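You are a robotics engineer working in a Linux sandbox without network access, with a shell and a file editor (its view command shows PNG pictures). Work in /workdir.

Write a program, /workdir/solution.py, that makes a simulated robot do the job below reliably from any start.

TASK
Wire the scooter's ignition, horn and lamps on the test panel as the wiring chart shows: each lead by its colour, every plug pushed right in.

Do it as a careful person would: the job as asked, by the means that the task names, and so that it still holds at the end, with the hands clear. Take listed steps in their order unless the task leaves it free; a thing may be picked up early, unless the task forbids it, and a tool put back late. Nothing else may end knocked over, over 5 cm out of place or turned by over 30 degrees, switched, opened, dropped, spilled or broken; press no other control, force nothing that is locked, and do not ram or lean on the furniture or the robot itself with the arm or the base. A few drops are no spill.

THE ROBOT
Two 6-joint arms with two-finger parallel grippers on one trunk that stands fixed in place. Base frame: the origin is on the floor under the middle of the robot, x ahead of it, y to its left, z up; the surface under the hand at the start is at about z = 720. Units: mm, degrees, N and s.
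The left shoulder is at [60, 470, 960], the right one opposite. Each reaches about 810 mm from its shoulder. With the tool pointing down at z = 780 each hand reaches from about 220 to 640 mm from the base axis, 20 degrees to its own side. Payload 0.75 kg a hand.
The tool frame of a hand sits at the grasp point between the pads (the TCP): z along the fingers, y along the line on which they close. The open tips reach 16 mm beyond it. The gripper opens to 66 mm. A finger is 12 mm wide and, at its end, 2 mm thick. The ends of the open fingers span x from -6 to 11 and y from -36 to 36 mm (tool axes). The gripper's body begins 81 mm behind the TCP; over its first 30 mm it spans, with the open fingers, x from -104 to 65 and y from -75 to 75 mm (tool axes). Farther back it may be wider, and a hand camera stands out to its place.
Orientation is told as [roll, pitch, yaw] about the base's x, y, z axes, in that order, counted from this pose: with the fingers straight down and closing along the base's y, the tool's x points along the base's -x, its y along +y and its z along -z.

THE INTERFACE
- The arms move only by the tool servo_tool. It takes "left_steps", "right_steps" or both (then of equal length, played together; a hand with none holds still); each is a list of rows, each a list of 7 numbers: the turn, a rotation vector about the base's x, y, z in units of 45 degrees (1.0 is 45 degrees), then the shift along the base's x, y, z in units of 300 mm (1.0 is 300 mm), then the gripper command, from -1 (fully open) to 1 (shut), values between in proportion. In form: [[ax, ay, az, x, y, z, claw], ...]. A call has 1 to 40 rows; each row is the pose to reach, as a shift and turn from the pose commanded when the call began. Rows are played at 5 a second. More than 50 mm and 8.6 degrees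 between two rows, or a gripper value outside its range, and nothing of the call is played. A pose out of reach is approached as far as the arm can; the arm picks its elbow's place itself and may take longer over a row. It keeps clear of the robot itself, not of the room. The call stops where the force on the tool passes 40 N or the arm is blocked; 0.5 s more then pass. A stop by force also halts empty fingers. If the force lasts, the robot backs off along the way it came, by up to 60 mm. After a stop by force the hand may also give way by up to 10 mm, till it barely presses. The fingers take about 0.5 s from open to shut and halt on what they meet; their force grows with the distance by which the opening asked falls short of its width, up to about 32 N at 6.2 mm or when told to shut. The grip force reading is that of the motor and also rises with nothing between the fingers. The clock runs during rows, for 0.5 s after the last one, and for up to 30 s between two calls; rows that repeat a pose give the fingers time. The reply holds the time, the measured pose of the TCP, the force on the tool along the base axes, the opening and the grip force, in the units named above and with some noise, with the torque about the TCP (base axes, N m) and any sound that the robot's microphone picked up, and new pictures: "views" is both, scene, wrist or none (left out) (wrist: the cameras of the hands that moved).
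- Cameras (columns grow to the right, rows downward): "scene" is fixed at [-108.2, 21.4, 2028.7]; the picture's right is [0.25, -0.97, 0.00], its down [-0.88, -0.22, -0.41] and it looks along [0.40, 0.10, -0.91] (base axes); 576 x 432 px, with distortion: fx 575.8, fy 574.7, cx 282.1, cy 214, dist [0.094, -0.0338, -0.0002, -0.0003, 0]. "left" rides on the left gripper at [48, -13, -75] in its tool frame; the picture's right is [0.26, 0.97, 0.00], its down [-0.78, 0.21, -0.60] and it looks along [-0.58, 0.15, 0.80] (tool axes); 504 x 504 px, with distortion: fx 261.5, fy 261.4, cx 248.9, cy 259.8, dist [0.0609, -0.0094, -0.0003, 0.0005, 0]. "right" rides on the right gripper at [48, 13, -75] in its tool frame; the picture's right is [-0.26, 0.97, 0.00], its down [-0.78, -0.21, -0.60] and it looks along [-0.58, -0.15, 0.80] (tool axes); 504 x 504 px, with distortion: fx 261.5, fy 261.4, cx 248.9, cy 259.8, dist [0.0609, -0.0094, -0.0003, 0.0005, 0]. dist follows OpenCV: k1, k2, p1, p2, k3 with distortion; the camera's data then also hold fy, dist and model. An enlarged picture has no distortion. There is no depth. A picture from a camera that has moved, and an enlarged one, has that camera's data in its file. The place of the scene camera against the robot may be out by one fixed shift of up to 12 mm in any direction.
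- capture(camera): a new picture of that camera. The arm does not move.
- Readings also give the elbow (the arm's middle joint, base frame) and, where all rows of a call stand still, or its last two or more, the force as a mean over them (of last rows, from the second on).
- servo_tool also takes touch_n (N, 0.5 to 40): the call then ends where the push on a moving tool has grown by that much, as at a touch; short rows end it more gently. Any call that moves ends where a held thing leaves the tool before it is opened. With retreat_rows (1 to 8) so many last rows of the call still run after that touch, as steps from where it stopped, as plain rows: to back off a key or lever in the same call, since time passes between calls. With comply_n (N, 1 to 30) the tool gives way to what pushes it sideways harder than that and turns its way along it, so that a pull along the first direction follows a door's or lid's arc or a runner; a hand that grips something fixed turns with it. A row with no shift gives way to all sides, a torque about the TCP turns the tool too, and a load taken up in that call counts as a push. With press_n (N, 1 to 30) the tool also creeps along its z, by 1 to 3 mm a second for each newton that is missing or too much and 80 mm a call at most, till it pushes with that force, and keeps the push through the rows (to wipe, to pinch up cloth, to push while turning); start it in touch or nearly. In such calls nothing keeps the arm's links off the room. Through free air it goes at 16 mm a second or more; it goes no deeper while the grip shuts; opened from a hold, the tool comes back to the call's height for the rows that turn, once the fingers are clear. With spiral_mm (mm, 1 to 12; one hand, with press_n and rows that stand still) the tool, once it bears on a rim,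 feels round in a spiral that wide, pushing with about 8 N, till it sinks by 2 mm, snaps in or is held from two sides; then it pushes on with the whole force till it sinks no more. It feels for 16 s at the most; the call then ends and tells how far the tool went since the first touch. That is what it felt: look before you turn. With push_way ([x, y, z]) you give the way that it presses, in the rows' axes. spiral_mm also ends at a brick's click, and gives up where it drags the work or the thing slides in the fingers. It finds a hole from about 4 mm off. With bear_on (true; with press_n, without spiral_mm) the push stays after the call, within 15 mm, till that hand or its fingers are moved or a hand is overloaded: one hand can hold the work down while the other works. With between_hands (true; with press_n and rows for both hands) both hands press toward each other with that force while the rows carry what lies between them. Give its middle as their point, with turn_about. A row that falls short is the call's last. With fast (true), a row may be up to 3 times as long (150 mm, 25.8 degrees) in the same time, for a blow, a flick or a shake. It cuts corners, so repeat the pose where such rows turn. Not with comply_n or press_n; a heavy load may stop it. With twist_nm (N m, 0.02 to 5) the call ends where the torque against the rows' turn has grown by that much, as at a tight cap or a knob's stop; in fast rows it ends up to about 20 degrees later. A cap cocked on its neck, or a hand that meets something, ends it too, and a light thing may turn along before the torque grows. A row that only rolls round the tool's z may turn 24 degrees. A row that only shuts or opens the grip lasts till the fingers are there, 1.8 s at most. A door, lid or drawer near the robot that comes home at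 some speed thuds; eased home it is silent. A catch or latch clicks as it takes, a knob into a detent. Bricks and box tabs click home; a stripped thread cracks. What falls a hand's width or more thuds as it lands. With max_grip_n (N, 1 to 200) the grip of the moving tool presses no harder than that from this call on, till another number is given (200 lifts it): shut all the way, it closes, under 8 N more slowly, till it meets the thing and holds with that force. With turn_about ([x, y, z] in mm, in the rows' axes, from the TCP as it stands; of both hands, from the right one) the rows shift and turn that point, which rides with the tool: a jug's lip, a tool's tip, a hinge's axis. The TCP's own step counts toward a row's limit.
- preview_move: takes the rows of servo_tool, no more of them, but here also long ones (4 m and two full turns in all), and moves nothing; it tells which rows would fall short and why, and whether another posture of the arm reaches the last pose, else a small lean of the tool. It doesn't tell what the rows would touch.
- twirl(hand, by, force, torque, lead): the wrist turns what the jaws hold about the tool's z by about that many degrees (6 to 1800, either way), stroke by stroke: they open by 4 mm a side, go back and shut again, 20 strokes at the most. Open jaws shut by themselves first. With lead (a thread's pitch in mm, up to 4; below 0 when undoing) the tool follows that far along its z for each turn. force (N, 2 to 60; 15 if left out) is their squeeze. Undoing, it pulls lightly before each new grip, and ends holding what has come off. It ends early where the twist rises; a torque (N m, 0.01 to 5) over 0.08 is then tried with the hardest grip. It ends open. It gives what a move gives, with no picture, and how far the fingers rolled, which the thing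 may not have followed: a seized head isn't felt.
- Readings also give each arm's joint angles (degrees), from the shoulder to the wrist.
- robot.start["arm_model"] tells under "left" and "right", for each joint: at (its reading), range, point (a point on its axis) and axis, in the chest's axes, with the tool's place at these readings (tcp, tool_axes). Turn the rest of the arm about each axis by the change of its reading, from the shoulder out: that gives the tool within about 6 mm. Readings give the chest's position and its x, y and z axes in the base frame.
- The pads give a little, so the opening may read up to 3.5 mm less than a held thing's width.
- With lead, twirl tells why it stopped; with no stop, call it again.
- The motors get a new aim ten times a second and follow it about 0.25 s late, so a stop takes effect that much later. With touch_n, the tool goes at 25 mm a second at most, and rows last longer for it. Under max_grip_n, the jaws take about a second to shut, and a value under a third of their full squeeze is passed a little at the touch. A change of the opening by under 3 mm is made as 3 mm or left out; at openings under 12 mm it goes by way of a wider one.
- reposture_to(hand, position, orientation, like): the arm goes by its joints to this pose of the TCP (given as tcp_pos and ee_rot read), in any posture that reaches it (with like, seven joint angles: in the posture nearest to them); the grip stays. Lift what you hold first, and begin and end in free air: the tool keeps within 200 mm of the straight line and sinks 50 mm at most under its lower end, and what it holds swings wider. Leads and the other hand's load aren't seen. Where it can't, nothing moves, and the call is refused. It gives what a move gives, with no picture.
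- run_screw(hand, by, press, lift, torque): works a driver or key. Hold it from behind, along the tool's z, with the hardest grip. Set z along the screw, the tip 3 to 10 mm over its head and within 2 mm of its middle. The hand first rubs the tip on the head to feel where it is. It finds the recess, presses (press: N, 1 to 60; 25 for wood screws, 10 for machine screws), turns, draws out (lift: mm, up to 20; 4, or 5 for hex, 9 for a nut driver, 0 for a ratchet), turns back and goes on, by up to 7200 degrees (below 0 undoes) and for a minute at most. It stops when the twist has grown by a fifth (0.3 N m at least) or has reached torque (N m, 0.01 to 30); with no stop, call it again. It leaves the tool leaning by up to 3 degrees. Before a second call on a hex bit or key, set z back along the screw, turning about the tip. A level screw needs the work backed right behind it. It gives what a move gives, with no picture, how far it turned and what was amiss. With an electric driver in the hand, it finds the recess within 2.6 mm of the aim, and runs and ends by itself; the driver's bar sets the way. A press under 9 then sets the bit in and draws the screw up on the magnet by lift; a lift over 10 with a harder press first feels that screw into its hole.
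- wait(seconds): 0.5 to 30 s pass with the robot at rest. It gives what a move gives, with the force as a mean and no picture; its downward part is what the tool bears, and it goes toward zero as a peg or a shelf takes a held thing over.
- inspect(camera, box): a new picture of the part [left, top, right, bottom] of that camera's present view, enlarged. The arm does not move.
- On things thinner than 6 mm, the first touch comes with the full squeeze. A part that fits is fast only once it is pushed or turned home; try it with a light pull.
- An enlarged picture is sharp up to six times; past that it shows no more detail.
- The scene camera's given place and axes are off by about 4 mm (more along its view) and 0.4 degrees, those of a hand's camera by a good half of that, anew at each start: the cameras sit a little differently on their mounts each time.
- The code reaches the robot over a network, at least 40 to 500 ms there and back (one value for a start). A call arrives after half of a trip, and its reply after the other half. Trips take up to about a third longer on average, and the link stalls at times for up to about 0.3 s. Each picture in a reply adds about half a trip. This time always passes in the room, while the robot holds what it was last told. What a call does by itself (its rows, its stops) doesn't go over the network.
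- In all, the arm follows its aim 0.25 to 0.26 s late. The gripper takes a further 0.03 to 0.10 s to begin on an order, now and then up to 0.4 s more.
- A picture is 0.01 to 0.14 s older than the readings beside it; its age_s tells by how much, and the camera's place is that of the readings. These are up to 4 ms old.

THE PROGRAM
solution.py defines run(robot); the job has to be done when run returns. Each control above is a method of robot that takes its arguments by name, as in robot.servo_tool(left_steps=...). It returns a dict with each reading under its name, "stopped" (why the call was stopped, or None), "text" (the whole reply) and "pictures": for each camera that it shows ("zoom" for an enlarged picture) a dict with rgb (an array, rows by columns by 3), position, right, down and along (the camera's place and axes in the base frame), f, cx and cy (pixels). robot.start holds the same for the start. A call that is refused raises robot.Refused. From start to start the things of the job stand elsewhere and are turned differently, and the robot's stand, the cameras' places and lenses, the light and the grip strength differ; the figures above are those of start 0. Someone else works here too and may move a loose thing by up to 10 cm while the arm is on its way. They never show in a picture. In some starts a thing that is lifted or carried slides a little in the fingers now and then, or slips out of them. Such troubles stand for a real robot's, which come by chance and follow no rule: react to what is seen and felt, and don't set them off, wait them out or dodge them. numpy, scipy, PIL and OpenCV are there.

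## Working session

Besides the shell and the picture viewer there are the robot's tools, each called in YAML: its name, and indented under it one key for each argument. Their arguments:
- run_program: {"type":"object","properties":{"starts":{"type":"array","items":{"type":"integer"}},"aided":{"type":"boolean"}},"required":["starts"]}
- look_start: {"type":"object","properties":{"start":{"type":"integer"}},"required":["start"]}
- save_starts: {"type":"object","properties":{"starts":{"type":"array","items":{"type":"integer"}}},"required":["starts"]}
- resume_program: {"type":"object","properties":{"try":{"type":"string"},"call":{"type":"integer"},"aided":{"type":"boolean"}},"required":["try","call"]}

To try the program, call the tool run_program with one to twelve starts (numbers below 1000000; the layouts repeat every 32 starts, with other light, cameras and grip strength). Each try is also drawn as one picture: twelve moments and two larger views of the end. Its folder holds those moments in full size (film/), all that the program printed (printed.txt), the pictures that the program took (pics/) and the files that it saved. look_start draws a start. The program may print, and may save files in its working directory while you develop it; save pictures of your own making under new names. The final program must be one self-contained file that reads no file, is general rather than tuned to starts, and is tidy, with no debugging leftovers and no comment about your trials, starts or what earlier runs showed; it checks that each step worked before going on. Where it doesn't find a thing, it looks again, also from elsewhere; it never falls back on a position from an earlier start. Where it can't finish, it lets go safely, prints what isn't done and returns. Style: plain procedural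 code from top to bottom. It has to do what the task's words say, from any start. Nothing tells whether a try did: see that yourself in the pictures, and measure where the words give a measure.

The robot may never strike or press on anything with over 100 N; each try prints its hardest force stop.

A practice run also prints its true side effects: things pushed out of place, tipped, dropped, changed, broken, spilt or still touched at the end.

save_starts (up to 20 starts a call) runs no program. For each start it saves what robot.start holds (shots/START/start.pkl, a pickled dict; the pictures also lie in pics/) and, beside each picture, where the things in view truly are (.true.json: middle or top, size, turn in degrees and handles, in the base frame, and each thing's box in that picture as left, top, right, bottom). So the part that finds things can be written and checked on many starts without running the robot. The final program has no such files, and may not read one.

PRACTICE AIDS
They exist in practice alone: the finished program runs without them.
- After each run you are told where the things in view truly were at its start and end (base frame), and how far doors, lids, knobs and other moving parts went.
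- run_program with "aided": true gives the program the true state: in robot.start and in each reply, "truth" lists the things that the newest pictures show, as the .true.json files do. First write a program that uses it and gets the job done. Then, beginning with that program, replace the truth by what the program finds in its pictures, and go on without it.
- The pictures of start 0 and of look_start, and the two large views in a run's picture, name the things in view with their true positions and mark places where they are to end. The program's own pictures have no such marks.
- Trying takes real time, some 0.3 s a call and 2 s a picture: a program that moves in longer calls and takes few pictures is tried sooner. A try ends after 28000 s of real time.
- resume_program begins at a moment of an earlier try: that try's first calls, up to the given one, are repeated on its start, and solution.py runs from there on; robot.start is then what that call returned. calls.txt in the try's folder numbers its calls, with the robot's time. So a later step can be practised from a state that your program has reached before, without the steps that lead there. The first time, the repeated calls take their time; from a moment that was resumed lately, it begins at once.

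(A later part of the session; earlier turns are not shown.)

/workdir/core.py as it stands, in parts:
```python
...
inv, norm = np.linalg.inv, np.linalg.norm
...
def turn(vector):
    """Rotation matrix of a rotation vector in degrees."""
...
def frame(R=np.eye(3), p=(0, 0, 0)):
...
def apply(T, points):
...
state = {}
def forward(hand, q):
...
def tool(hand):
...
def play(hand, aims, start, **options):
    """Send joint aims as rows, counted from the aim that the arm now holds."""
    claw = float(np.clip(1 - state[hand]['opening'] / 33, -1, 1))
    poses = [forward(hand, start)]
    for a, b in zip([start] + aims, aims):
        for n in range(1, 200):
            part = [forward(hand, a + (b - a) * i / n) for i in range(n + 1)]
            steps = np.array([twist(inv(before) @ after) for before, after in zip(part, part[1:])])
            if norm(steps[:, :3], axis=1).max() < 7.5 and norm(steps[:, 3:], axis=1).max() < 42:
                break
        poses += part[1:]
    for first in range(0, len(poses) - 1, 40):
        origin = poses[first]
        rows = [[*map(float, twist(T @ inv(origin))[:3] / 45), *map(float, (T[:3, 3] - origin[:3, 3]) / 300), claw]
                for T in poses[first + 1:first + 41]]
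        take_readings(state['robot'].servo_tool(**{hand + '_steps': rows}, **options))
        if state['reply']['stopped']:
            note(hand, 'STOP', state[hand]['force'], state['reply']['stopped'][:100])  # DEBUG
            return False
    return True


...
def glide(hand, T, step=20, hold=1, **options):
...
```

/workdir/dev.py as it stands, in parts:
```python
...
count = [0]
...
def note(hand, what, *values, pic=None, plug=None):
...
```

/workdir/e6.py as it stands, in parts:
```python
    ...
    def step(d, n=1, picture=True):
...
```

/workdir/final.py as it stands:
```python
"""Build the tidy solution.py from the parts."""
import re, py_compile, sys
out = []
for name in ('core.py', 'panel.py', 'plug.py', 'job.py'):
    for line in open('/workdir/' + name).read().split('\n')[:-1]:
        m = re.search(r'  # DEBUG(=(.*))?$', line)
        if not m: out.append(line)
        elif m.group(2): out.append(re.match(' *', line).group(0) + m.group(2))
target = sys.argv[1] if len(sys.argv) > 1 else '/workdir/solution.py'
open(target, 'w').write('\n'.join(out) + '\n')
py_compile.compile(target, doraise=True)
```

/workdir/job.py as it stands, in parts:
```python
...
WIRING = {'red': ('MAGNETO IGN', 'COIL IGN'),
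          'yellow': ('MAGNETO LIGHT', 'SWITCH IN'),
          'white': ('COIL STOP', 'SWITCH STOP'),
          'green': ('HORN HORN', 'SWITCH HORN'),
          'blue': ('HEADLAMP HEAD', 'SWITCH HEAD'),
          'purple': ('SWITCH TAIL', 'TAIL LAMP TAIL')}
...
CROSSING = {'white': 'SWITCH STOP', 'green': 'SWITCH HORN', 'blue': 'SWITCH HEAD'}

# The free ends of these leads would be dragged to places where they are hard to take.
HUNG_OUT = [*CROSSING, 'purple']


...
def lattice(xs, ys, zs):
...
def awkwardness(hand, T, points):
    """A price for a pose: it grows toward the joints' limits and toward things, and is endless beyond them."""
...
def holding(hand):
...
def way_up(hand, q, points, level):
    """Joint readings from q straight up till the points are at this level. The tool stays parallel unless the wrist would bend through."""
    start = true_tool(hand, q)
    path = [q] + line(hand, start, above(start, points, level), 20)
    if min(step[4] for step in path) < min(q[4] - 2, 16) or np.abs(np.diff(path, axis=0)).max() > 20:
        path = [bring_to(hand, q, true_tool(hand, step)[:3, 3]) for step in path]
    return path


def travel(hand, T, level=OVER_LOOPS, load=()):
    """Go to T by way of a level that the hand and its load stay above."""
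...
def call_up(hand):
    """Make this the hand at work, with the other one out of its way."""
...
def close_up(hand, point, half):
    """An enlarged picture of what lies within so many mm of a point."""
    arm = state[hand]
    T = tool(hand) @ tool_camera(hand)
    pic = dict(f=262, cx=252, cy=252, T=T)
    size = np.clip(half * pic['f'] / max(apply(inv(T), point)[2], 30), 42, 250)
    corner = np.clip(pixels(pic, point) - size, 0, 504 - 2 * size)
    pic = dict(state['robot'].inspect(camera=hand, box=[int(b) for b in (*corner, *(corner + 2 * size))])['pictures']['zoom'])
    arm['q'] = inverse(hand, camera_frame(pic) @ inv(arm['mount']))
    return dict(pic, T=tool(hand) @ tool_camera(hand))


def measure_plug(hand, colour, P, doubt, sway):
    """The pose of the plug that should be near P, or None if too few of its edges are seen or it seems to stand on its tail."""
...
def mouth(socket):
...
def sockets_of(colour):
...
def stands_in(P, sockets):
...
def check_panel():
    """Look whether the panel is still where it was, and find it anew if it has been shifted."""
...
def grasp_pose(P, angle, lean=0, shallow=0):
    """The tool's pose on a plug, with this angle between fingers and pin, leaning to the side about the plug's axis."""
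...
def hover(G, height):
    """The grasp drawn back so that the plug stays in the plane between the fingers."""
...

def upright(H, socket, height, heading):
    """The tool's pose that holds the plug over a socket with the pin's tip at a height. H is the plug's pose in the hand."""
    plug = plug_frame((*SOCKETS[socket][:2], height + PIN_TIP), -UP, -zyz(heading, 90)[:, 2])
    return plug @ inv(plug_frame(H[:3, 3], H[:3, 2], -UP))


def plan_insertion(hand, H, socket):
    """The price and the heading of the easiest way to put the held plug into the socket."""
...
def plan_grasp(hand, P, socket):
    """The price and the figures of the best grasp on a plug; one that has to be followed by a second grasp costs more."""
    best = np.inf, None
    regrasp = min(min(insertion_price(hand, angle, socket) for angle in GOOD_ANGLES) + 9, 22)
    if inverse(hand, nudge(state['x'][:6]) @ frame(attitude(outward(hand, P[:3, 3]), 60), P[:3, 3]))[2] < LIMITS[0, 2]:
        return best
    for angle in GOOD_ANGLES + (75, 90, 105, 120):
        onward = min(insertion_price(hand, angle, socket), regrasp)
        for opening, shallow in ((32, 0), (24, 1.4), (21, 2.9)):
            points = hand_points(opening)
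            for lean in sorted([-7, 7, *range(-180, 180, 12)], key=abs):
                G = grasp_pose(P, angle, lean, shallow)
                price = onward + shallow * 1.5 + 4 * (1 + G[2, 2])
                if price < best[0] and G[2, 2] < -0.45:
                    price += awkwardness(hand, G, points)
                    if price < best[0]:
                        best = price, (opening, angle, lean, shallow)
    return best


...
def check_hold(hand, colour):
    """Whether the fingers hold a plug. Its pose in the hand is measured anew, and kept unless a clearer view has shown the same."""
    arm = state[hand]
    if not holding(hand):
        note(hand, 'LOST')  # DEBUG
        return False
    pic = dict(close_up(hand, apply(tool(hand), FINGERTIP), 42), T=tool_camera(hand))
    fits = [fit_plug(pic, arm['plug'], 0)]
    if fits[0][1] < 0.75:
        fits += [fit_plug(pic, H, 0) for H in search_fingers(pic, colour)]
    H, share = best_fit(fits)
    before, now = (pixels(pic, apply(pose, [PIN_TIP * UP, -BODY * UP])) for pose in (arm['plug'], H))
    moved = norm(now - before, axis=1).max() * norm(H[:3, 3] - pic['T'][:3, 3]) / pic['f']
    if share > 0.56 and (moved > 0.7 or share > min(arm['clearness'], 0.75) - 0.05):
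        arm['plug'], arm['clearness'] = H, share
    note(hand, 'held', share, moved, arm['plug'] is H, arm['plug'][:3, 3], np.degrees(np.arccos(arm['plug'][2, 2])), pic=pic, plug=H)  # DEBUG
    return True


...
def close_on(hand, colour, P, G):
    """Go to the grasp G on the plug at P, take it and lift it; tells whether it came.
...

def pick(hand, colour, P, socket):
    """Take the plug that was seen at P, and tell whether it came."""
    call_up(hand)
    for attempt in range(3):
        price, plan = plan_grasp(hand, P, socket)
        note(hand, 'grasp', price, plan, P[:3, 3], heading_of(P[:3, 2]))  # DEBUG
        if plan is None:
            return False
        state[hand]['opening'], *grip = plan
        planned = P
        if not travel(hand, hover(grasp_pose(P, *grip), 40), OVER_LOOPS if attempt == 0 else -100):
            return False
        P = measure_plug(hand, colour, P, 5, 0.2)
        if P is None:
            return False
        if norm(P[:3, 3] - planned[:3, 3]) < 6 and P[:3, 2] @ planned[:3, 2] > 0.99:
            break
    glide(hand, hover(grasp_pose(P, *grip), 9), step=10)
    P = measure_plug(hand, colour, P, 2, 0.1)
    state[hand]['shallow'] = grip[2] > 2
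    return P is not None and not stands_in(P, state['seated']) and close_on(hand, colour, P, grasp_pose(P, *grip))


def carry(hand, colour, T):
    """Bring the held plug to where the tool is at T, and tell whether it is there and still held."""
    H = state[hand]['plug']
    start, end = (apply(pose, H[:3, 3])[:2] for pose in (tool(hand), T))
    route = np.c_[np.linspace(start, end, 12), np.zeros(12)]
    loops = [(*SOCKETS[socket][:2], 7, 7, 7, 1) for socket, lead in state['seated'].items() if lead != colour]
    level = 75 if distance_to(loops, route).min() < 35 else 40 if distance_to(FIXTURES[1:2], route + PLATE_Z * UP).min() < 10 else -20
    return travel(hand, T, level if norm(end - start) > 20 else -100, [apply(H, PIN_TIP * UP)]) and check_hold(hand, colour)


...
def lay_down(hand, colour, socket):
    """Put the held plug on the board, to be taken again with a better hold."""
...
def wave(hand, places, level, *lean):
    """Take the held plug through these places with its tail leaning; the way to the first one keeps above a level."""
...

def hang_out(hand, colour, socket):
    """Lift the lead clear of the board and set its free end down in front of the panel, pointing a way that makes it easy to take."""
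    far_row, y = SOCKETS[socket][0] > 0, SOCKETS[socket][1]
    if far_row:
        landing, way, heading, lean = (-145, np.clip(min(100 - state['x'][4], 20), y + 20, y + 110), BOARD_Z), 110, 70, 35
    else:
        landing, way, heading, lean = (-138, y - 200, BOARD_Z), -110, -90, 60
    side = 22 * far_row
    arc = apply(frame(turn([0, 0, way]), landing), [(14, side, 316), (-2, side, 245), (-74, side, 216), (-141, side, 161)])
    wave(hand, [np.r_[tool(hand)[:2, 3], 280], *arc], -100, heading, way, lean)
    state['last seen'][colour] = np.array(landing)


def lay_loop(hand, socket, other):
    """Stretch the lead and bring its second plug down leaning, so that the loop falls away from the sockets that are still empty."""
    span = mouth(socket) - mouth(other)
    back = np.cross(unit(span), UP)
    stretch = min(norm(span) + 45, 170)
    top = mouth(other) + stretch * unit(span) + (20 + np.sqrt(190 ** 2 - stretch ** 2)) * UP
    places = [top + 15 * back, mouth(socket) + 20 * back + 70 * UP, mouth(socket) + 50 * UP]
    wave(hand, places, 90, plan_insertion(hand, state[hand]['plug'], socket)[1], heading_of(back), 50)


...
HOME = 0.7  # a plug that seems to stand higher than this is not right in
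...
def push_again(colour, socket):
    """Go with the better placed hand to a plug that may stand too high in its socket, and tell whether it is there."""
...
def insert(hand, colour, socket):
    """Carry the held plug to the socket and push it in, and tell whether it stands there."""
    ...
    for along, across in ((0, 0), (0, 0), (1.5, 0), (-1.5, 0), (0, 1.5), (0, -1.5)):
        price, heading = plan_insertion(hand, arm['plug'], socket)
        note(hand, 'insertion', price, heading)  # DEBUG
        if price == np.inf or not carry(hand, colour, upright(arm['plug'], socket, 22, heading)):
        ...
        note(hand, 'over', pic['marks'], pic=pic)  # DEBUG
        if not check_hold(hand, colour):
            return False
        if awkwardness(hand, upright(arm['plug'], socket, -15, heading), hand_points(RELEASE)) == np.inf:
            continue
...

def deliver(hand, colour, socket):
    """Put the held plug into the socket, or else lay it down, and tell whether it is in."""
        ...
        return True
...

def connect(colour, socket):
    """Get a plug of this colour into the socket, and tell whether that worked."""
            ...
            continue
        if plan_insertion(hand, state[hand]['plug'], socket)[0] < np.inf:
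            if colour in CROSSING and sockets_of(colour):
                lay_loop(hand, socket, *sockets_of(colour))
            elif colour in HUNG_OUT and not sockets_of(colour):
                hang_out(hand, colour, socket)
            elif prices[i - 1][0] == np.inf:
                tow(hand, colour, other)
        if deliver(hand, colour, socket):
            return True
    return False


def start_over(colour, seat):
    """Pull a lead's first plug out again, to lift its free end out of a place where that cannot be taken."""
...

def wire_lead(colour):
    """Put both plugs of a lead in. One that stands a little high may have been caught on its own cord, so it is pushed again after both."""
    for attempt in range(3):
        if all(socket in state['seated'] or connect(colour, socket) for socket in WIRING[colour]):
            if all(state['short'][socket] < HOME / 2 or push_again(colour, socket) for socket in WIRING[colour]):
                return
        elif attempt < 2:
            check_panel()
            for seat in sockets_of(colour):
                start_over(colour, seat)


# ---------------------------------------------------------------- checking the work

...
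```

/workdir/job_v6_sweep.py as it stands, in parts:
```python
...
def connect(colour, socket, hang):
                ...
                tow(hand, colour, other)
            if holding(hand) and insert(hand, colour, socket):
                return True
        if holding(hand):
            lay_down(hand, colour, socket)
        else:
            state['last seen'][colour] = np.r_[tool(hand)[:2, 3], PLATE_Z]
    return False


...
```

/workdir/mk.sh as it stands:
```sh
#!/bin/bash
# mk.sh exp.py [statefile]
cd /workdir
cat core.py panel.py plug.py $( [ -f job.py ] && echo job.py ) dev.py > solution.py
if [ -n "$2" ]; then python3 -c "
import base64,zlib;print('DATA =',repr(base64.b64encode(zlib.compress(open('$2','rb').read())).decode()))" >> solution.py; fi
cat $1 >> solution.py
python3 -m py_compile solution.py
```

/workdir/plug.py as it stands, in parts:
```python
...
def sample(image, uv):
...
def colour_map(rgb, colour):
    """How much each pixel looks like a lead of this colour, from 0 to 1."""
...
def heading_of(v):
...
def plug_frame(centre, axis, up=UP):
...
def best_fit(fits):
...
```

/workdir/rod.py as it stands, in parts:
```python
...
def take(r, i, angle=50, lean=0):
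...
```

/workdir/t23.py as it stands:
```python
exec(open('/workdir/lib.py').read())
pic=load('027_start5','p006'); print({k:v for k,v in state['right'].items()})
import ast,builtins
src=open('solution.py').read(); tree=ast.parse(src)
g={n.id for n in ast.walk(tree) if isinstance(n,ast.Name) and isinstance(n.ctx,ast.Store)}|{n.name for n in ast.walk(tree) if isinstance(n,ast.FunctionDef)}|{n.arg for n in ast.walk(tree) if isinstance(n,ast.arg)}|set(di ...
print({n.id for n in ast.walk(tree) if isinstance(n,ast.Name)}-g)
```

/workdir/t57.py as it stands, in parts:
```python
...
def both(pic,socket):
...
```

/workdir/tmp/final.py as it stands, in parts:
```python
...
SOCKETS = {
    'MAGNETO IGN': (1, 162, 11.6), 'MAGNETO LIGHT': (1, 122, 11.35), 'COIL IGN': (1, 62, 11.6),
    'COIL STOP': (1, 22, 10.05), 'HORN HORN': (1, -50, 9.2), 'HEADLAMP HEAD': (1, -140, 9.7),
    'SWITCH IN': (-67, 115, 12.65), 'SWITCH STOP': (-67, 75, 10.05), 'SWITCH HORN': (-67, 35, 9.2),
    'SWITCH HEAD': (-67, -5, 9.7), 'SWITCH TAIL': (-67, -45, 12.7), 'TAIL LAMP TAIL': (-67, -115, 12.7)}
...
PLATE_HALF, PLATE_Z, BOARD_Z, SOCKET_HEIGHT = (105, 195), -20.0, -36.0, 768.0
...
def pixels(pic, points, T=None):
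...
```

```bash
cd /workdir && cp job.py job_v13.py && cp core.py core_v1.py && python3 - <<'E'
s=open('job.py').read()
def rep(a,b,n=1):
    global s
    assert s.count(a)==n,(a,s.count(a))
    s=s.replace(a,b)
rep("""# The free ends of these leads would be dragged to places where they are hard to take.
HUNG_OUT = [*CROSSING, 'purple']
""","""# The free ends of these leads would be dragged to places where they are hard to take, so they are set down in front of the panel:
# at the first y, from where the cord passes beside the first socket, or at the second if the cord is seen to lie across that.
LANDINGS = {'white': (42, 65), 'green': (-30, -55), 'blue': (-30, -5), 'purple': (-245, -220)}
""")
rep("""The tool stays parallel unless the wrist would bend through.\"\"\"""","""The tool stays parallel unless a joint would straighten.\"\"\"""")
rep("""    if min(step[4] for step in path) < min(q[4] - 2, 16) or np.abs(np.diff(path, axis=0)).max() > 20:
""","""    if np.any(np.min(path, 0)[[2, 4]] < np.minimum(q[[2, 4]] - 2, [32, 16])) or np.abs(np.diff(path, axis=0)).max() > 20:
""")
rep("""def upright(H, socket""","""def shifted(G, before, after):
    \"\"\"A grasp that was planned for one pose of the plug, moved along to another.\"\"\"
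    return plug_frame(after[:3, 3], after[:3, 2], G[:3, 1]) @ inv(plug_frame(before[:3, 3], before[:3, 2], G[:3, 1])) @ G


def agree(P, other):
    return P is not None and norm(P[:3, 3] - other[:3, 3]) < 6 and P[:3, 2] @ other[:3, 2] > 0.99


def upright(H, socket""")
rep("""                    if price < best[0]:
                        best = price, (opening""","""                    if price < best[0] and awkwardness(hand, hover(G, 40), points) < np.inf:
                        best = price, (opening""")
a=s.index("def pick("); b=s.index("def carry(")
s=s[:a]+'''def pick(hand, colour, P, socket):
    """Take the plug that was seen at P, and tell whether it came. It is measured twice more on the way down."""
    call_up(hand)
    for _ in range(3):
        price, plan = plan_grasp(hand, P, socket)
        note(hand, 'grasp', price, plan, P[:3, 3], heading_of(P[:3, 2]))  # DEBUG
        if plan is None:
            break
        state[hand]['opening'], *grip = plan
        state[hand]['shallow'] = grip[2] > 2
        planned, G = P, grasp_pose(P, *grip)
        P = measure_plug(hand, colour, P, 5, 0.2) if travel(hand, hover(G, 40)) else None
        if P is None:
            break
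        if agree(P, planned):
            glide(hand, hover(shifted(G, planned, P), 9), step=10)
            near = measure_plug(hand, colour, P, 2, 0.1)
            return agree(near, P) and not stands_in(near, state['seated']) and close_on(hand, colour, near, shifted(G, planned, near))
    return False


'''+s[b:]
rep("""    H, share = best_fit(fits)
    before, now""","""    H, share = best_fit(fits)
    arm['recognised'] = share > 0.5
    before, now""")
a=s.index("def hang_out("); b=s.index("def lay_loop(")
s=s[:a]+'''def hang_out(hand, colour, socket, y):
    """Lift the lead clear of the board and set its free end down in front of the panel, pointing a way that makes it easy to take."""
    far_row = SOCKETS[socket][0] > 0
    x, side, way, heading, lean = (-145, 22, 110, 70, 35) if far_row else (-138, 0, -110, -90, 60)
    state['last seen'][colour] = landing = np.array([x, y, BOARD_Z])
    arc = apply(frame(turn([0, 0, way]), landing), [(14, side, 316), (-2, side, 245), (-74, side, 216), (-141, side, 161)])
    wave(hand, [np.r_[tool(hand)[:2, 3], 280], *arc], -100, heading, way, lean)


def lies_across(pic, colour, socket):
    """Whether a cord of this colour is seen across the socket's mouth, where the plug would pinch it."""
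    return sample(colour_map(pic['rgb'], colour), pixels(pic, mouth(socket) + lattice(range(-5, 6), range(-7, 8), 0))).mean() > 0.1


'''+s[b:]
rep("""    arm = state[hand]
    for along, across in ((0, 0), (0, 0), (1.5, 0), (-1.5, 0), (0, 1.5), (0, -1.5)):
        price, heading""","""    arm = state[hand]
    for attempt, (along, across) in enumerate([(0, 0), (0, 0), (1.5, 0), (-1.5, 0), (0, 1.5), (0, -1.5)]):
        price, heading""")
rep("""        if not check_hold(hand, colour):
            return False
        if awkwardness(""","""        if not check_hold(hand, colour) or not arm['recognised']:
            return False
        if attempt == 0 and colour in LANDINGS and not sockets_of(colour) and lies_across(pic, colour, socket):
            note(hand, 'ACROSS')  # DEBUG
            hang_out(hand, colour, socket, LANDINGS[colour][1])
            continue
        if awkwardness(""")
rep("""            elif colour in HUNG_OUT and not sockets_of(colour):
                hang_out(hand, colour, socket)
""","""            elif colour in LANDINGS and not sockets_of(colour):
                hang_out(hand, colour, socket, LANDINGS[colour][0])
""")
a=s.index("def start_over("); b=s.index("# ---------------------------------------------------------------- checking the work")
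s=s[:a]+'''def wire_lead(colour):
    """Put both plugs of a lead in. One that stands a little high may have been caught on its own cord, so it is pushed again after both."""
    for _ in range(2):
        if (all(socket in state['seated'] or connect(colour, socket) for socket in WIRING[colour])
                and all(state['short'][socket] < HOME / 2 or push_again(colour, socket) for socket in WIRING[colour])):
            return
        check_panel()


'''+s[b:]
a=s.index("def deliver("); b=s.index("def connect(")
s=s[:a]+s[b:]
rep("""        if plan_insertion(hand, state[hand]['plug'], socket)[0] < np.inf:
            if colour in CROSSING""","""        if plan_insertion(hand, state[hand]['plug'], socket)[0] < np.inf:
            if colour in CROSSING""")
rep("""        if deliver(hand, colour, socket):
            return True
    return False
""","""            if holding(hand) and insert(hand, colour, socket):
                return True
        if holding(hand):
            lay_down(hand, colour, socket)
        else:
            state['last seen'][colour] = np.r_[tool(hand)[:2, 3], PLATE_Z]
    return False
""")
open('job.py','w').write(s)
s=open('core.py').read()
rep("""        origin = poses[first]
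""","""        origin = poses[first]
        if first and norm(forward(hand, state[hand]['q'])[:3, 3] - origin[:3, 3]) > 25:
            return False
""")
rep('''"""Send joint aims as rows, counted from the aim that the arm now holds."""''','''"""Send joint aims as rows, counted from the aim that the arm now holds. Gives up if a call is stopped or the arm is left behind."""''')
open('core.py','w').write(s)
E
./mk.sh empty.py; python3 t23.py | tail -1; sed -n '/^def insert/,/^def is_empty/p' job.py; cat e22.py
```

```text
{'reason', 'pickle', 'zlib', 'gaussian_filter1d', 'cv2', 'np', 'Rotation', 'base64'}
def insertion_price(hand, angle, socket):
    """What it will cost to put a plug that is held at this angle straight into the socket.
    The right arm is too far away to lean the last plug of a crossing lead well."""
    key = hand, angle, socket, *state['seated']
    if key not in state['prices']:
        state['prices'][key] = plan_insertion(hand, ideal_hold(angle), socket)[0] + abs(angle - GOOD_ANGLES[0]) / 6
    return state['prices'][key] + 5 * (hand == 'right' and socket in CROSSING.values())


def plan_grasp(hand, P, socket):
    """The price and the figures of the best grasp on a plug; one that has to be followed by a second grasp costs more."""
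    best = np.inf, None
    regrasp = min(min(insertion_price(hand, angle, socket) for angle in GOOD_ANGLES) + 9, 22)
    if inverse(hand, nudge(state['x'][:6]) @ frame(attitude(outward(hand, P[:3, 3]), 60), P[:3, 3]))[2] < LIMITS[0, 2]:
        return best
    for angle in GOOD_ANGLES + (75, 90, 105, 120):
        onward = min(insertion_price(hand, angle, socket), regrasp)
        for opening, shallow in ((32, 0), (24, 1.4), (21, 2.9)):
            points = hand_points(opening)
            for lean in sorted([-7, 7, *range(-180, 180, 12)], key=abs):
                G = grasp_pose(P, angle, lean, shallow)
                price = onward + shallow * 1.5 + 4 * (1 + G[2, 2])
                if price < best[0] and G[2, 2] < -0.45:
                    price += awkwardness(hand, G, points)
                    if price < best[0] and awkwardness(hand, hover(G, 40), points) < np.inf:
                        best = price, (opening, angle, lean, shallow)
    return best


def easiest_grasp(P, socket):
    """The price and the hand of the best grasp on a plug."""
    return min((plan_grasp(hand, P, socket)[0], hand) for hand in SIDE)


def check_hold(hand, colour):
    """Whether the fingers hold a plug. Its pose in the hand is measured anew, and kept unless a clearer view has shown the same."""
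    arm = state[hand]
    if not holding(hand):
        note(hand, 'LOST')  # DEBUG
        return False
    pic = dict(close_up(hand, apply(tool(hand), FINGERTIP), 42), T=tool_camera(hand))
    fits = [fit_plug(pic, arm['plug'], 0)]
    if fits[0][1] < 0.75:
        fits += [fit_plug(pic, H, 0) for H in search_fingers(pic, colour)]
    H, share = best_fit(fits)
    arm['recognised'] = share > 0.5
    before, now = (pixels(pic, apply(pose, [PIN_TIP * UP, -BODY * UP])) for pose in (arm['plug'], H))
    moved = norm(now - before, axis=1).max() * norm(H[:3, 3] - pic['T'][:3, 3]) / pic['f']
    if share > 0.56 and (moved > 0.7 or share > min(arm['clearness'], 0.75) - 0.05):
        arm['plug'], arm['clearness'] = H, share
    note(hand, 'held', share, moved, arm['plug'] is H, arm['plug'][:3, 3], np.degrees(np.arccos(arm['plug'][2, 2])), pic=pic, plug=H)  # DEBUG
    return True


def let_go(hand):
    """Open a little and draw the fingers back."""
    set_opening(hand, RELEASE, rows=3)
    glide(hand, raised(tool(hand) @ frame(p=-14 * UP), 10), step=8, hold=0)


def close_on(hand, colour, P, G):
    """Go to the grasp G on the plug at P, take it and lift it; tells whether it came.
    The fingers do not shut if they are held off, and open again if what they meet is no plug."""
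    opening = state[hand]['opening']
    if glide(hand, G, step=3):
        settle(hand, G, tolerance=1, tries=2)
    note(hand, 'down', twist(inv(G) @ tool(hand)))  # DEBUG
    if norm(tool(hand)[:3, 3] - G[:3, 3]) < 7:
        set_opening(hand, 0, rows=4)
    if not holding(hand):
        set_opening(hand, opening, rows=3)
    state[hand].update(plug=inv(tool(hand)) @ P, clearness=0)
    glide(hand, raised(G, 30) if holding(hand) else hover(G, 40), step=12)
    return check_hold(hand, colour)


def pick(hand, colour, P, socket):
    """Take the plug that was seen at P, and tell whether it came. It is measured twice more on the way down."""
    call_up(hand)
    for _ in range(3):
        price, plan = plan_grasp(hand, P, socket)
        note(hand, 'grasp', price, plan, P[:3, 3], heading_of(P[:3, 2]))  # DEBUG
        if plan is None:
            break
        state[hand]['opening'], *grip = plan
        state[hand]['shallow'] = grip[2] > 2
        planned, G = P, grasp_pose(P, *grip)
        P = measure_plug(hand, colour, P, 5, 0.2) if travel(hand, hover(G, 40)) else None
        if P is None:
            break
        if agree(P, planned):
            glide(hand, hover(shifted(G, planned, P), 9), step=10)
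            near = measure_plug(hand, colour, P, 2, 0.1)
            return agree(near, P) and not stands_in(near, state['seated']) and close_on(hand, colour, near, shifted(G, planned, near))
    return False


def carry(hand, colour, T):
    """Bring the held plug to where the tool is at T, and tell whether it is there and still held."""
    H = state[hand]['plug']
    start, end = (apply(pose, H[:3, 3])[:2] for pose in (tool(hand), T))
    route = np.c_[np.linspace(start, end, 12), np.zeros(12)]
    loops = [(*SOCKETS[socket][:2], 7, 7, 7, 1) for socket, lead in state['seated'].items() if lead != colour]
    level = 75 if distance_to(loops, route).min() < 35 else 40 if distance_to(FIXTURES[1:2], route + PLATE_Z * UP).min() < 10 else -20
    return travel(hand, T, level if norm(end - start) > 20 else -100, [apply(H, PIN_TIP * UP)]) and check_hold(hand, colour)


# ---------------------------------------------------------------- putting a plug down for a better hold

RESTS = [(-150, y) for y in range(-240, 241, 40)] + [(x, y) for x in (-90, -45, 0, 45, 90) for y in (-245, 245)]


def plan_rest(hand, colour, socket):
    """The tool's pose that puts the held plug on the board, at a new place from which a hand can take it well.
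    If the other end is plugged in, the lead swings the plug back into line with itself, so it is laid that way."""
    H = state[hand]['plug']
    held = inv(plug_frame(H[:3, 3], H[:3, 2], -UP))
    here = apply(tool(hand), H[:3, 3])[:2]
    anchors = [SOCKETS[seat][:2] for seat in sockets_of(colour)]
    root = (anchors + [state['last seen'][colour][:2]])[0]
    leads = [place[:2] for lead, place in state['last seen'].items() if lead != colour and len(sockets_of(lead)) < 2]
    points, best = hand_points(24), (np.inf, None)
    for place in np.array(RESTS):
        if any(norm(place - anchor) > 205 for anchor in anchors):
            continue
        cost = (norm(place - here) + norm(place - SOCKETS[socket][:2])) / 100
        cost += 8 * sum(norm((place - lead) * [1, 0.7]) < 78 for lead in leads)
        cost += 8 * sum(norm(place - used) < 50 for used in state['rests'].get(socket, ()))
        for swing in (-15, 0, 15) if anchors else range(-75, 76, 15):
            P = lying_plug(*place, BOARD_Z + RADIUS + 1, heading_of(place - root) + swing)
            price = cost + (swing / 45) ** 2
            if price < best[0]:
                price += awkwardness(hand, raised(P @ held, 3), points)
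            if price < best[0]:
                price += min(30, *(insertion_price(taker, angle, socket) + awkwardness(taker, grasp_pose(P, angle), points) + (taker != hand)
                                   for taker in SIDE for angle in GOOD_ANGLES))
            if price < best[0]:
                best = price, P @ held
    note(hand, 'rest', best[0], None if best[1] is None else ((best[1] @ H)[:3, 3], heading_of((best[1] @ H)[:3, 2])))  # DEBUG
    return best[1]


def tow(hand, colour, place):
    """Carry the held plug far enough from the lead's other end, which is out of reach at this place, to draw that after it."""
    points = hand_points(0)
    poses = [true_tool(hand, bring_to(hand, state[hand]['q'], (x, y, 70))) for x, y in RESTS]
    T = min(poses, key=lambda T: abs(norm(T[:2, 3] - place[:2]) - 310) / 10 + abs(T[1, 3] - place[1]) / 40 + min(awkwardness(hand, T, points), 99))
    note(hand, 'tow', T[:3, 3])  # DEBUG
    return carry(hand, colour, T)


def lay_down(hand, colour, socket):
    """Put the held plug on the board, to be taken again with a better hold."""
    T = plan_rest(hand, colour, socket)
    if T is None:
        glide(hand, raised(tool(hand), -60), step=5, touch_n=10)
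    elif carry(hand, colour, raised(T, 20)):
        glide(hand, T, step=5)
        settle(hand, T, tolerance=1.5, tries=2)
    state['last seen'][colour] = apply(tool(hand), state[hand]['plug'][:3, 3])
    state['rests'].setdefault(socket, []).append(state['last seen'][colour][:2])
    let_go(hand)


# ---------------------------------------------------------------- keeping the leads in order

def leaning_pose(hand, place, heading, way, lean):
    """The easiest pose of the tool that has the held plug at a place, with about this heading, and its tail leaning about that way."""
    H, points = state[hand]['plug'], hand_points(0)
    options = []
    for swing, veer, more in lattice(range(-60, 46, 15), (-20, 0, 20), (-15, 0, 15)):
        R = turn((lean + more) * zyz(way + veer + 90, 90)[:, 2]) @ upright(H, 'HORN HORN', 0, heading + swing)[:3, :3]
        T = frame(R, place - R @ H[:3, 3])
        options.append((awkwardness(hand, T, points) + abs(swing) / 40 + abs(veer) / 40 + abs(more) / 20, T))
    price, T = min(options, key=lambda option: option[0])
    return T if price < np.inf else None


def wave(hand, places, level, *lean):
    """Take the held plug through these places with its tail leaning; the way to the first one keeps above a level."""
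    for T in [leaning_pose(hand, place, *lean) for place in places]:
        note(hand, 'wave', None if T is None else ((T @ state[hand]['plug'])[:3, 3], heading_of(-(T @ state[hand]['plug'])[:3, 2])))  # DEBUG
        if T is not None and holding(hand):
            travel(hand, T, level, [FINGERTIP])
            level = -100
            if state.get('watch'): scene((-60, -130, 60), 300)  # DEBUG


def hang_out(hand, colour, socket, y):
    """Lift the lead clear of the board and set its free end down in front of the panel, pointing a way that makes it easy to take."""
    far_row = SOCKETS[socket][0] > 0
    x, side, way, heading, lean = (-145, 22, 110, 70, 35) if far_row else (-138, 0, -110, -90, 60)
    state['last seen'][colour] = landing = np.array([x, y, BOARD_Z])
    arc = apply(frame(turn([0, 0, way]), landing), [(14, side, 316), (-2, side, 245), (-74, side, 216), (-141, side, 161)])
    wave(hand, [np.r_[tool(hand)[:2, 3], 280], *arc], -100, heading, way, lean)


def lies_across(pic, colour, socket):
    """Whether a cord of this colour is seen across the socket's mouth, where the plug would pinch it."""
    return sample(colour_map(pic['rgb'], colour), pixels(pic, mouth(socket) + lattice(range(-5, 6), range(-7, 8), 0))).mean() > 0.1


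def lay_loop(hand, socket, other):
    """Stretch the lead and bring its second plug down leaning, so that the loop falls away from the sockets that are still empty."""
    span = mouth(socket) - mouth(other)
    back = np.cross(unit(span), UP)
    stretch = min(norm(span) + 45, 170)
    top = mouth(other) + stretch * unit(span) + (20 + np.sqrt(190 ** 2 - stretch ** 2)) * UP
    places = [top + 15 * back, mouth(socket) + 20 * back + 70 * UP, mouth(socket) + 50 * UP]
    wave(hand, places, 90, plan_insertion(hand, state[hand]['plug'], socket)[1], heading_of(back), 50)


# ---------------------------------------------------------------- plugging in

FINGER_CORNER = np.array([8.9, 0.0, 16.0])
HOME = 0.7  # a plug that seems to stand higher than this is not right in


def steer(hand, point, place):
    follow(hand, [bring_to(hand, state[hand]['q'], place, point)], hold=1)


def touch_down(hand, tip, target):
    """Steer the pin down onto the socket's mouth. It aims a little short, since the arm slides outward as it presses."""
    target = target - 1.1 * zyz(outward(hand, target), 90)[:, 2]
    trail = [apply(tool(hand), tip) - target]  # DEBUG
    for height in (6, 4, 3, 3, 3, 3):
        miss = apply(tool(hand), tip) - target
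        if norm(miss[:2]) > 0.9 or miss[2] > 4.5:
            steer(hand, tip, target + height * UP)
            trail.append(apply(tool(hand), tip) - target)  # DEBUG
    for height in (-1, -3):
        steer(hand, tip, target + height * UP)
        trail.append(apply(tool(hand), tip) - target)  # DEBUG
    note(hand, 'enter', *trail[-4:])  # DEBUG


def push(hand, point, place, forces, closing, width=0.35):
    """Press a point of the tool down, harder each round, with a closing round after a snap, and ease off. Tells whether it snapped.
    The push rocks round, since a plug jams unless it stands straight; only the light rounds are used far above the place."""
    arm = state[hand]
    out = zyz(outward(hand, place), 90)[:, 2]
    aim, snaps, bias = arm['q'] + arm['slack'], state['snaps'], 0
    miss = apply(tool(hand), point) - place
    trail = ['B']  # DEBUG
    for force in (*forces, None):
        last = state['snaps'] > snaps
        if last:
            force = closing
        elif force is None or (miss[2] < 4.5 if force < 6 else miss[2] > 7):
            continue
        q = bring_to(hand, arm['q'], place + max(miss[2] - 4, 0) * UP, point)
        sway = [min(force / 2, 6) * (np.sin(a) * out + width * np.cos(a) * np.cross(UP, out)) for a in -np.arange(7) * np.pi / 3] + [0]
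        aims = [q + yielding(hand, q, point, side + bias * out - force * UP) for side in sway]
        done = play(hand, aims, aim)
        aim = aims[-1] if done else arm['q']
        miss = apply(tool(hand), point) - place
        bias = np.clip(bias - 2 * (miss @ out + 0.08 * force), -4, 4)
        trail += [force, np.array([miss @ out, miss @ np.cross(UP, out), miss[2] + place[2]]), round(arm['force'][2]), '*' * (state['snaps'] - snaps)]  # DEBUG
        if last or not done or norm(miss[:2]) > 4 or norm(arm['force']) > 34 or (miss[2] < -2.5 and state['snaps'] == snaps):
            break
    note(hand, 'pushed', *trail)  # DEBUG
    play(hand, [(aim + arm['q']) / 2, arm['q']], aim)
    arm['slack'] = np.zeros(6)
    return state['snaps'] > snaps


def shortfall(hand, socket, near=True):
    """How far the plug that stands in the socket is from being right down, or None if none is seen there.
    A lean can only be told from near by; from afar the plug is taken to stand straight."""
    expected = standing_plug(socket, 1)
    pic = close_up(hand, expected[:3, 3], 34)
    starts = [standing_plug(socket, short) @ nudge([0, 0, roll, 0, 0, 0]) for short in (0, 3, 6, 10) for roll in (-15, 0, 15)]
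    P, share = best_fit(fit_outline([pic], plug_outline, start, (2, 2, 15, 2, 2, 3), [2.2, 1.4, 0.8, 0.5]) for start in starts)
    if near:
        P, share = best_fit([(P, share), fit_plug(pic, P, 2), fit_plug(pic, expected, 2)])
    note(hand, 'plug', 'standing', 0.0, share, P[:3, 3], P[:3, 2], pic=pic, plug=P)  # DEBUG
    eye = pic['T'][:3, 3] - mouth(socket)
    ray = P[:3, 3] - mouth(socket) - eye
    centre = eye - ray * (eye[:2] @ ray[:2]) / (ray[:2] @ ray[:2])
    fitting = share > 0.52 and P[2, 2] < -0.95 and norm(centre[:2]) < 3 and norm(centre - eye - ray) < 0.06 * norm(ray)
    return centre[2] - BODY if fitting else None


def withdraw(hand):
    """Draw the fingers back along themselves, since a finger that rises under the arch of a lead catches on it."""
    poses = [tool(hand) @ frame(p=-back * UP) for back in (32, 22, 12)]
    T = next((T for T in poses if awkwardness(hand, T, hand_points(RELEASE)) < np.inf), poses[-1])
    note(hand, 'withdraw', norm(T[:3, 3] - tool(hand)[:3, 3]))  # DEBUG
    glide(hand, T, step=12, hold=0)


def see_home(hand, colour, socket, snapped):
    """With the open fingers just behind a socket: tell whether a plug stands in it, and note how far that is from right down.
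    It is pushed by its tail, where the fingers cannot slide, till it is down or has snapped in and goes no farther."""
    lowest = np.inf
    for attempt in range(5):
        short = shortfall(hand, socket)
        note(hand, 'short', short)  # DEBUG
        if short is None:
            short = 0.3 if snapped else 4
        if short < 0.1 or attempt == 4 or (short > lowest - 0.25 and (snapped or short < HOME)):
            state['seated'][socket], state['short'][socket] = colour, short
            break
        lowest = min(lowest, short)
        place = mouth(socket) + 1.5 * unit(tool(hand)[:3, 2] * [1, 1, 0]) + (2 * BODY + 1.5 + lowest) * UP
        for back in (8, 3, 0, 0):
            steer(hand, FINGER_CORNER + back * UP, place + back / 2 * UP)
        set_opening(hand, 0, rows=4)
        if state[hand]['gap'] < 3:
            let_go(hand)
            break
        forces = (12, 17, 22, 25, 27, 28, 28)
        snapped |= push(hand, FINGER_CORNER, place * [1, 1, 0] + (2 * BODY + 3) * UP, forces, 25, 0.35 if attempt == 0 else 0.8)
        let_go(hand)
        look(hand)
    withdraw(hand)
    return socket in state['seated']


def best_way_to(socket):
    """The price, the heading and the hand of the easiest way to a plug that stands in the socket."""
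    return min((*plan_insertion(hand, ideal_hold(GOOD_ANGLES[0]), socket), hand) for hand in SIDE)


def push_again(colour, socket):
    """Go with the better placed hand to a plug that may stand too high in its socket, and tell whether it is there."""
    state['seated'].pop(socket, None)
    price, heading, hand = best_way_to(socket)
    if price == np.inf:
        state['seated'][socket], state['short'][socket] = colour, state['short'].get(socket, np.inf)
        return True
    call_up(hand)
    state[hand]['opening'] = RELEASE
    T = upright(ideal_hold(GOOD_ANGLES[0]), socket, -4, heading)
    travel(hand, T @ frame(p=-35 * UP))
    look(hand)
    glide(hand, T @ frame(p=-14 * UP), step=8)
    look(hand)
    if see_home(hand, colour, socket, False):
        return True
    state['last seen'][colour] = mouth(socket)
    return False


def insert(hand, colour, socket):
    """Carry the held plug to the socket and push it in, and tell whether it stands there."""
    arm = state[hand]
    for attempt, (along, across) in enumerate([(0, 0), (0, 0), (1.5, 0), (-1.5, 0), (0, 1.5), (0, -1.5)]):
        price, heading = plan_insertion(hand, arm['plug'], socket)
        note(hand, 'insertion', price, heading)  # DEBUG
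        if price == np.inf or not carry(hand, colour, upright(arm['plug'], socket, 22, heading)):
            return False
        glide(hand, upright(arm['plug'], socket, 10, heading), step=8)
        pic = look(hand, (90, 0, 410, 320))
        note(hand, 'over', pic['marks'], pic=pic)  # DEBUG
        if not check_hold(hand, colour) or not arm['recognised']:
            return False
        if attempt == 0 and colour in LANDINGS and not sockets_of(colour) and lies_across(pic, colour, socket):
            note(hand, 'ACROSS')  # DEBUG
            hang_out(hand, colour, socket, LANDINGS[colour][1])
            continue
        if awkwardness(hand, upright(arm['plug'], socket, -15, heading), hand_points(RELEASE)) == np.inf:
            continue
        state['tried'].add(socket)
        tip = apply(arm['plug'], PIN_TIP * UP)
        touch_down(hand, tip, mouth(socket) + turn([0, 0, heading]) @ [along, across, 0])
        firm = not arm['shallow'] and bool(price < 2)
        snapped = push(hand, tip, mouth(socket) - 11 * UP, (3, 4, 5, 9, 13) + (17, 20, 22) * firm, 17 if firm else 13)
        if snapped or (apply(tool(hand), tip)[2] < -4 and check_hold(hand, colour) and apply(tool(hand) @ arm['plug'], PIN_TIP * UP)[2] < -6):
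            let_go(hand)
            if not snapped and best_way_to(socket)[0] < price - 1.5:
                withdraw(hand)
                return push_again(colour, socket)
            return see_home(hand, colour, socket, snapped)
        glide(hand, raised(tool(hand), 20), step=5)
        if not check_hold(hand, colour):
            return False
    return False


def connect(colour, socket):
    """Get a plug of this colour into the socket, and tell whether that worked."""
    for attempt in range(7):
        if attempt:
            check_panel()
        plugs = find_loose_plugs(colour, socket)
        if any(stands_in(P, [socket]) for P in plugs) and push_again(colour, socket):
            return True
        if not plugs:
            return False
        prices = [easiest_grasp(P, socket) for P in plugs]
        note('left', 'options', prices)  # DEBUG
        i = np.argmin([price + norm(P[:3, 3] - state['last seen'][colour]) / 3 for (price, _), P in zip(prices, plugs)])
        (price, hand), other = prices[i], plugs[i - 1][:3, 3]
        state['last seen'][colour] = other
        if price == np.inf:
            return False
        if not pick(hand, colour, plugs[i], socket):
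            continue
        if plan_insertion(hand, state[hand]['plug'], socket)[0] < np.inf:
            if colour in CROSSING and sockets_of(colour):
                lay_loop(hand, socket, *sockets_of(colour))
            elif colour in LANDINGS and not sockets_of(colour):
                hang_out(hand, colour, socket, LANDINGS[colour][0])
            elif prices[i - 1][0] == np.inf:
                tow(hand, colour, other)
            if holding(hand) and insert(hand, colour, socket):
                return True
        if holding(hand):
            lay_down(hand, colour, socket)
        else:
            state['last seen'][colour] = np.r_[tool(hand)[:2, 3], PLATE_Z]
    return False


def wire_lead(colour):
    """Put both plugs of a lead in. One that stands a little high may have been caught on its own cord, so it is pushed again after both."""
    for _ in range(2):
        if (all(socket in state['seated'] or connect(colour, socket) for socket in WIRING[colour])
                and all(state['short'][socket] < HOME / 2 or push_again(colour, socket) for socket in WIRING[colour])):
            return
        check_panel()


# ---------------------------------------------------------------- checking the work

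def is_empty(pic, socket):


def run(robot):
    restore(robot, DATA)
    for colour, _, place in WIRING[5:]: state['last seen'][colour] = np.array([*place, BOARD_Z])
    state["watch"] = True; withdraw(state['at work'])
    for colour, socket in open_jobs():
        print('RESULT', colour, socket, connect(colour, socket), state['home'].get(socket)); scene((-60, -130, 30), 240); dump(socket.replace(' ', '_'))
    park(state['at work'])
    scene((-20, 0, 30), 300)
```

```bash
cd /workdir; ls; wc -l core.py panel.py plug.py job.py dev.py final.py
```

```text
__pycache__
base.py
centres.json
core.py
core_v1.py
core_v3.py
core_v4.py
dev.py
e1.py
e10.py
e11.py
e12.py
e13.py
e14.py
e15.py
e16.py
e17.py
e18.py
e19.py
e2.py
e20.py
e21.py
e22.py
e23.py
e3.py
e4.py
e5.py
e6.py
e7.py
e8.py
e9.py
empty.py
final.py
fit.py
font.py
job.py
job_v1.py
job_v10.py
job_v11.py
job_v12.py
job_v13.py
job_v2.py
job_v3.py
job_v4.py
job_v5.py
job_v6_sweep.py
job_v7.py
job_v8.py
job_v9.py
lib.py
log.sh
mk.sh
ortho.py
panel.py
pics
plug.py
plug_old.py
plug_v1.py
plug_v2.py
plug_v3.py
plug_v4.py
r1.py
r2.py
r3.py
ref.py
rod.py
runs
shots
show.py
solution.py
st.py
start0
t1.py
t10.py
t11.py
t12.py
t13.py
t14.py
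t15.py
t16.py
t17.py
t18.py
t19.py
t2.py
t20.py
t21.py
t22.py
t23.py
t24.py
t25.py
t26.py
t27.py
t28.py
t29.py
t3.py
t30.py
t31.py
t32.py
t33.py
t34.py
t35.py
t36.py
t37.py
t38.py
t39.py
t4.py
t40.py
t41.py
t42.py
t43.py
t44.py
t45.py
t46.py
t47.py
t48.py
t49.py
t5.py
t50.py
t51.py
t52.py
t53.py
t54.py
t55.py
t56.py
t57.py
t58.py
t59.py
t6.py
t7.py
t8.py
t9.py
tmp
vis.py
  265 core.py
  212 panel.py
  223 plug.py
  852 job.py
   36 dev.py
   11 final.py
 1599 total
```

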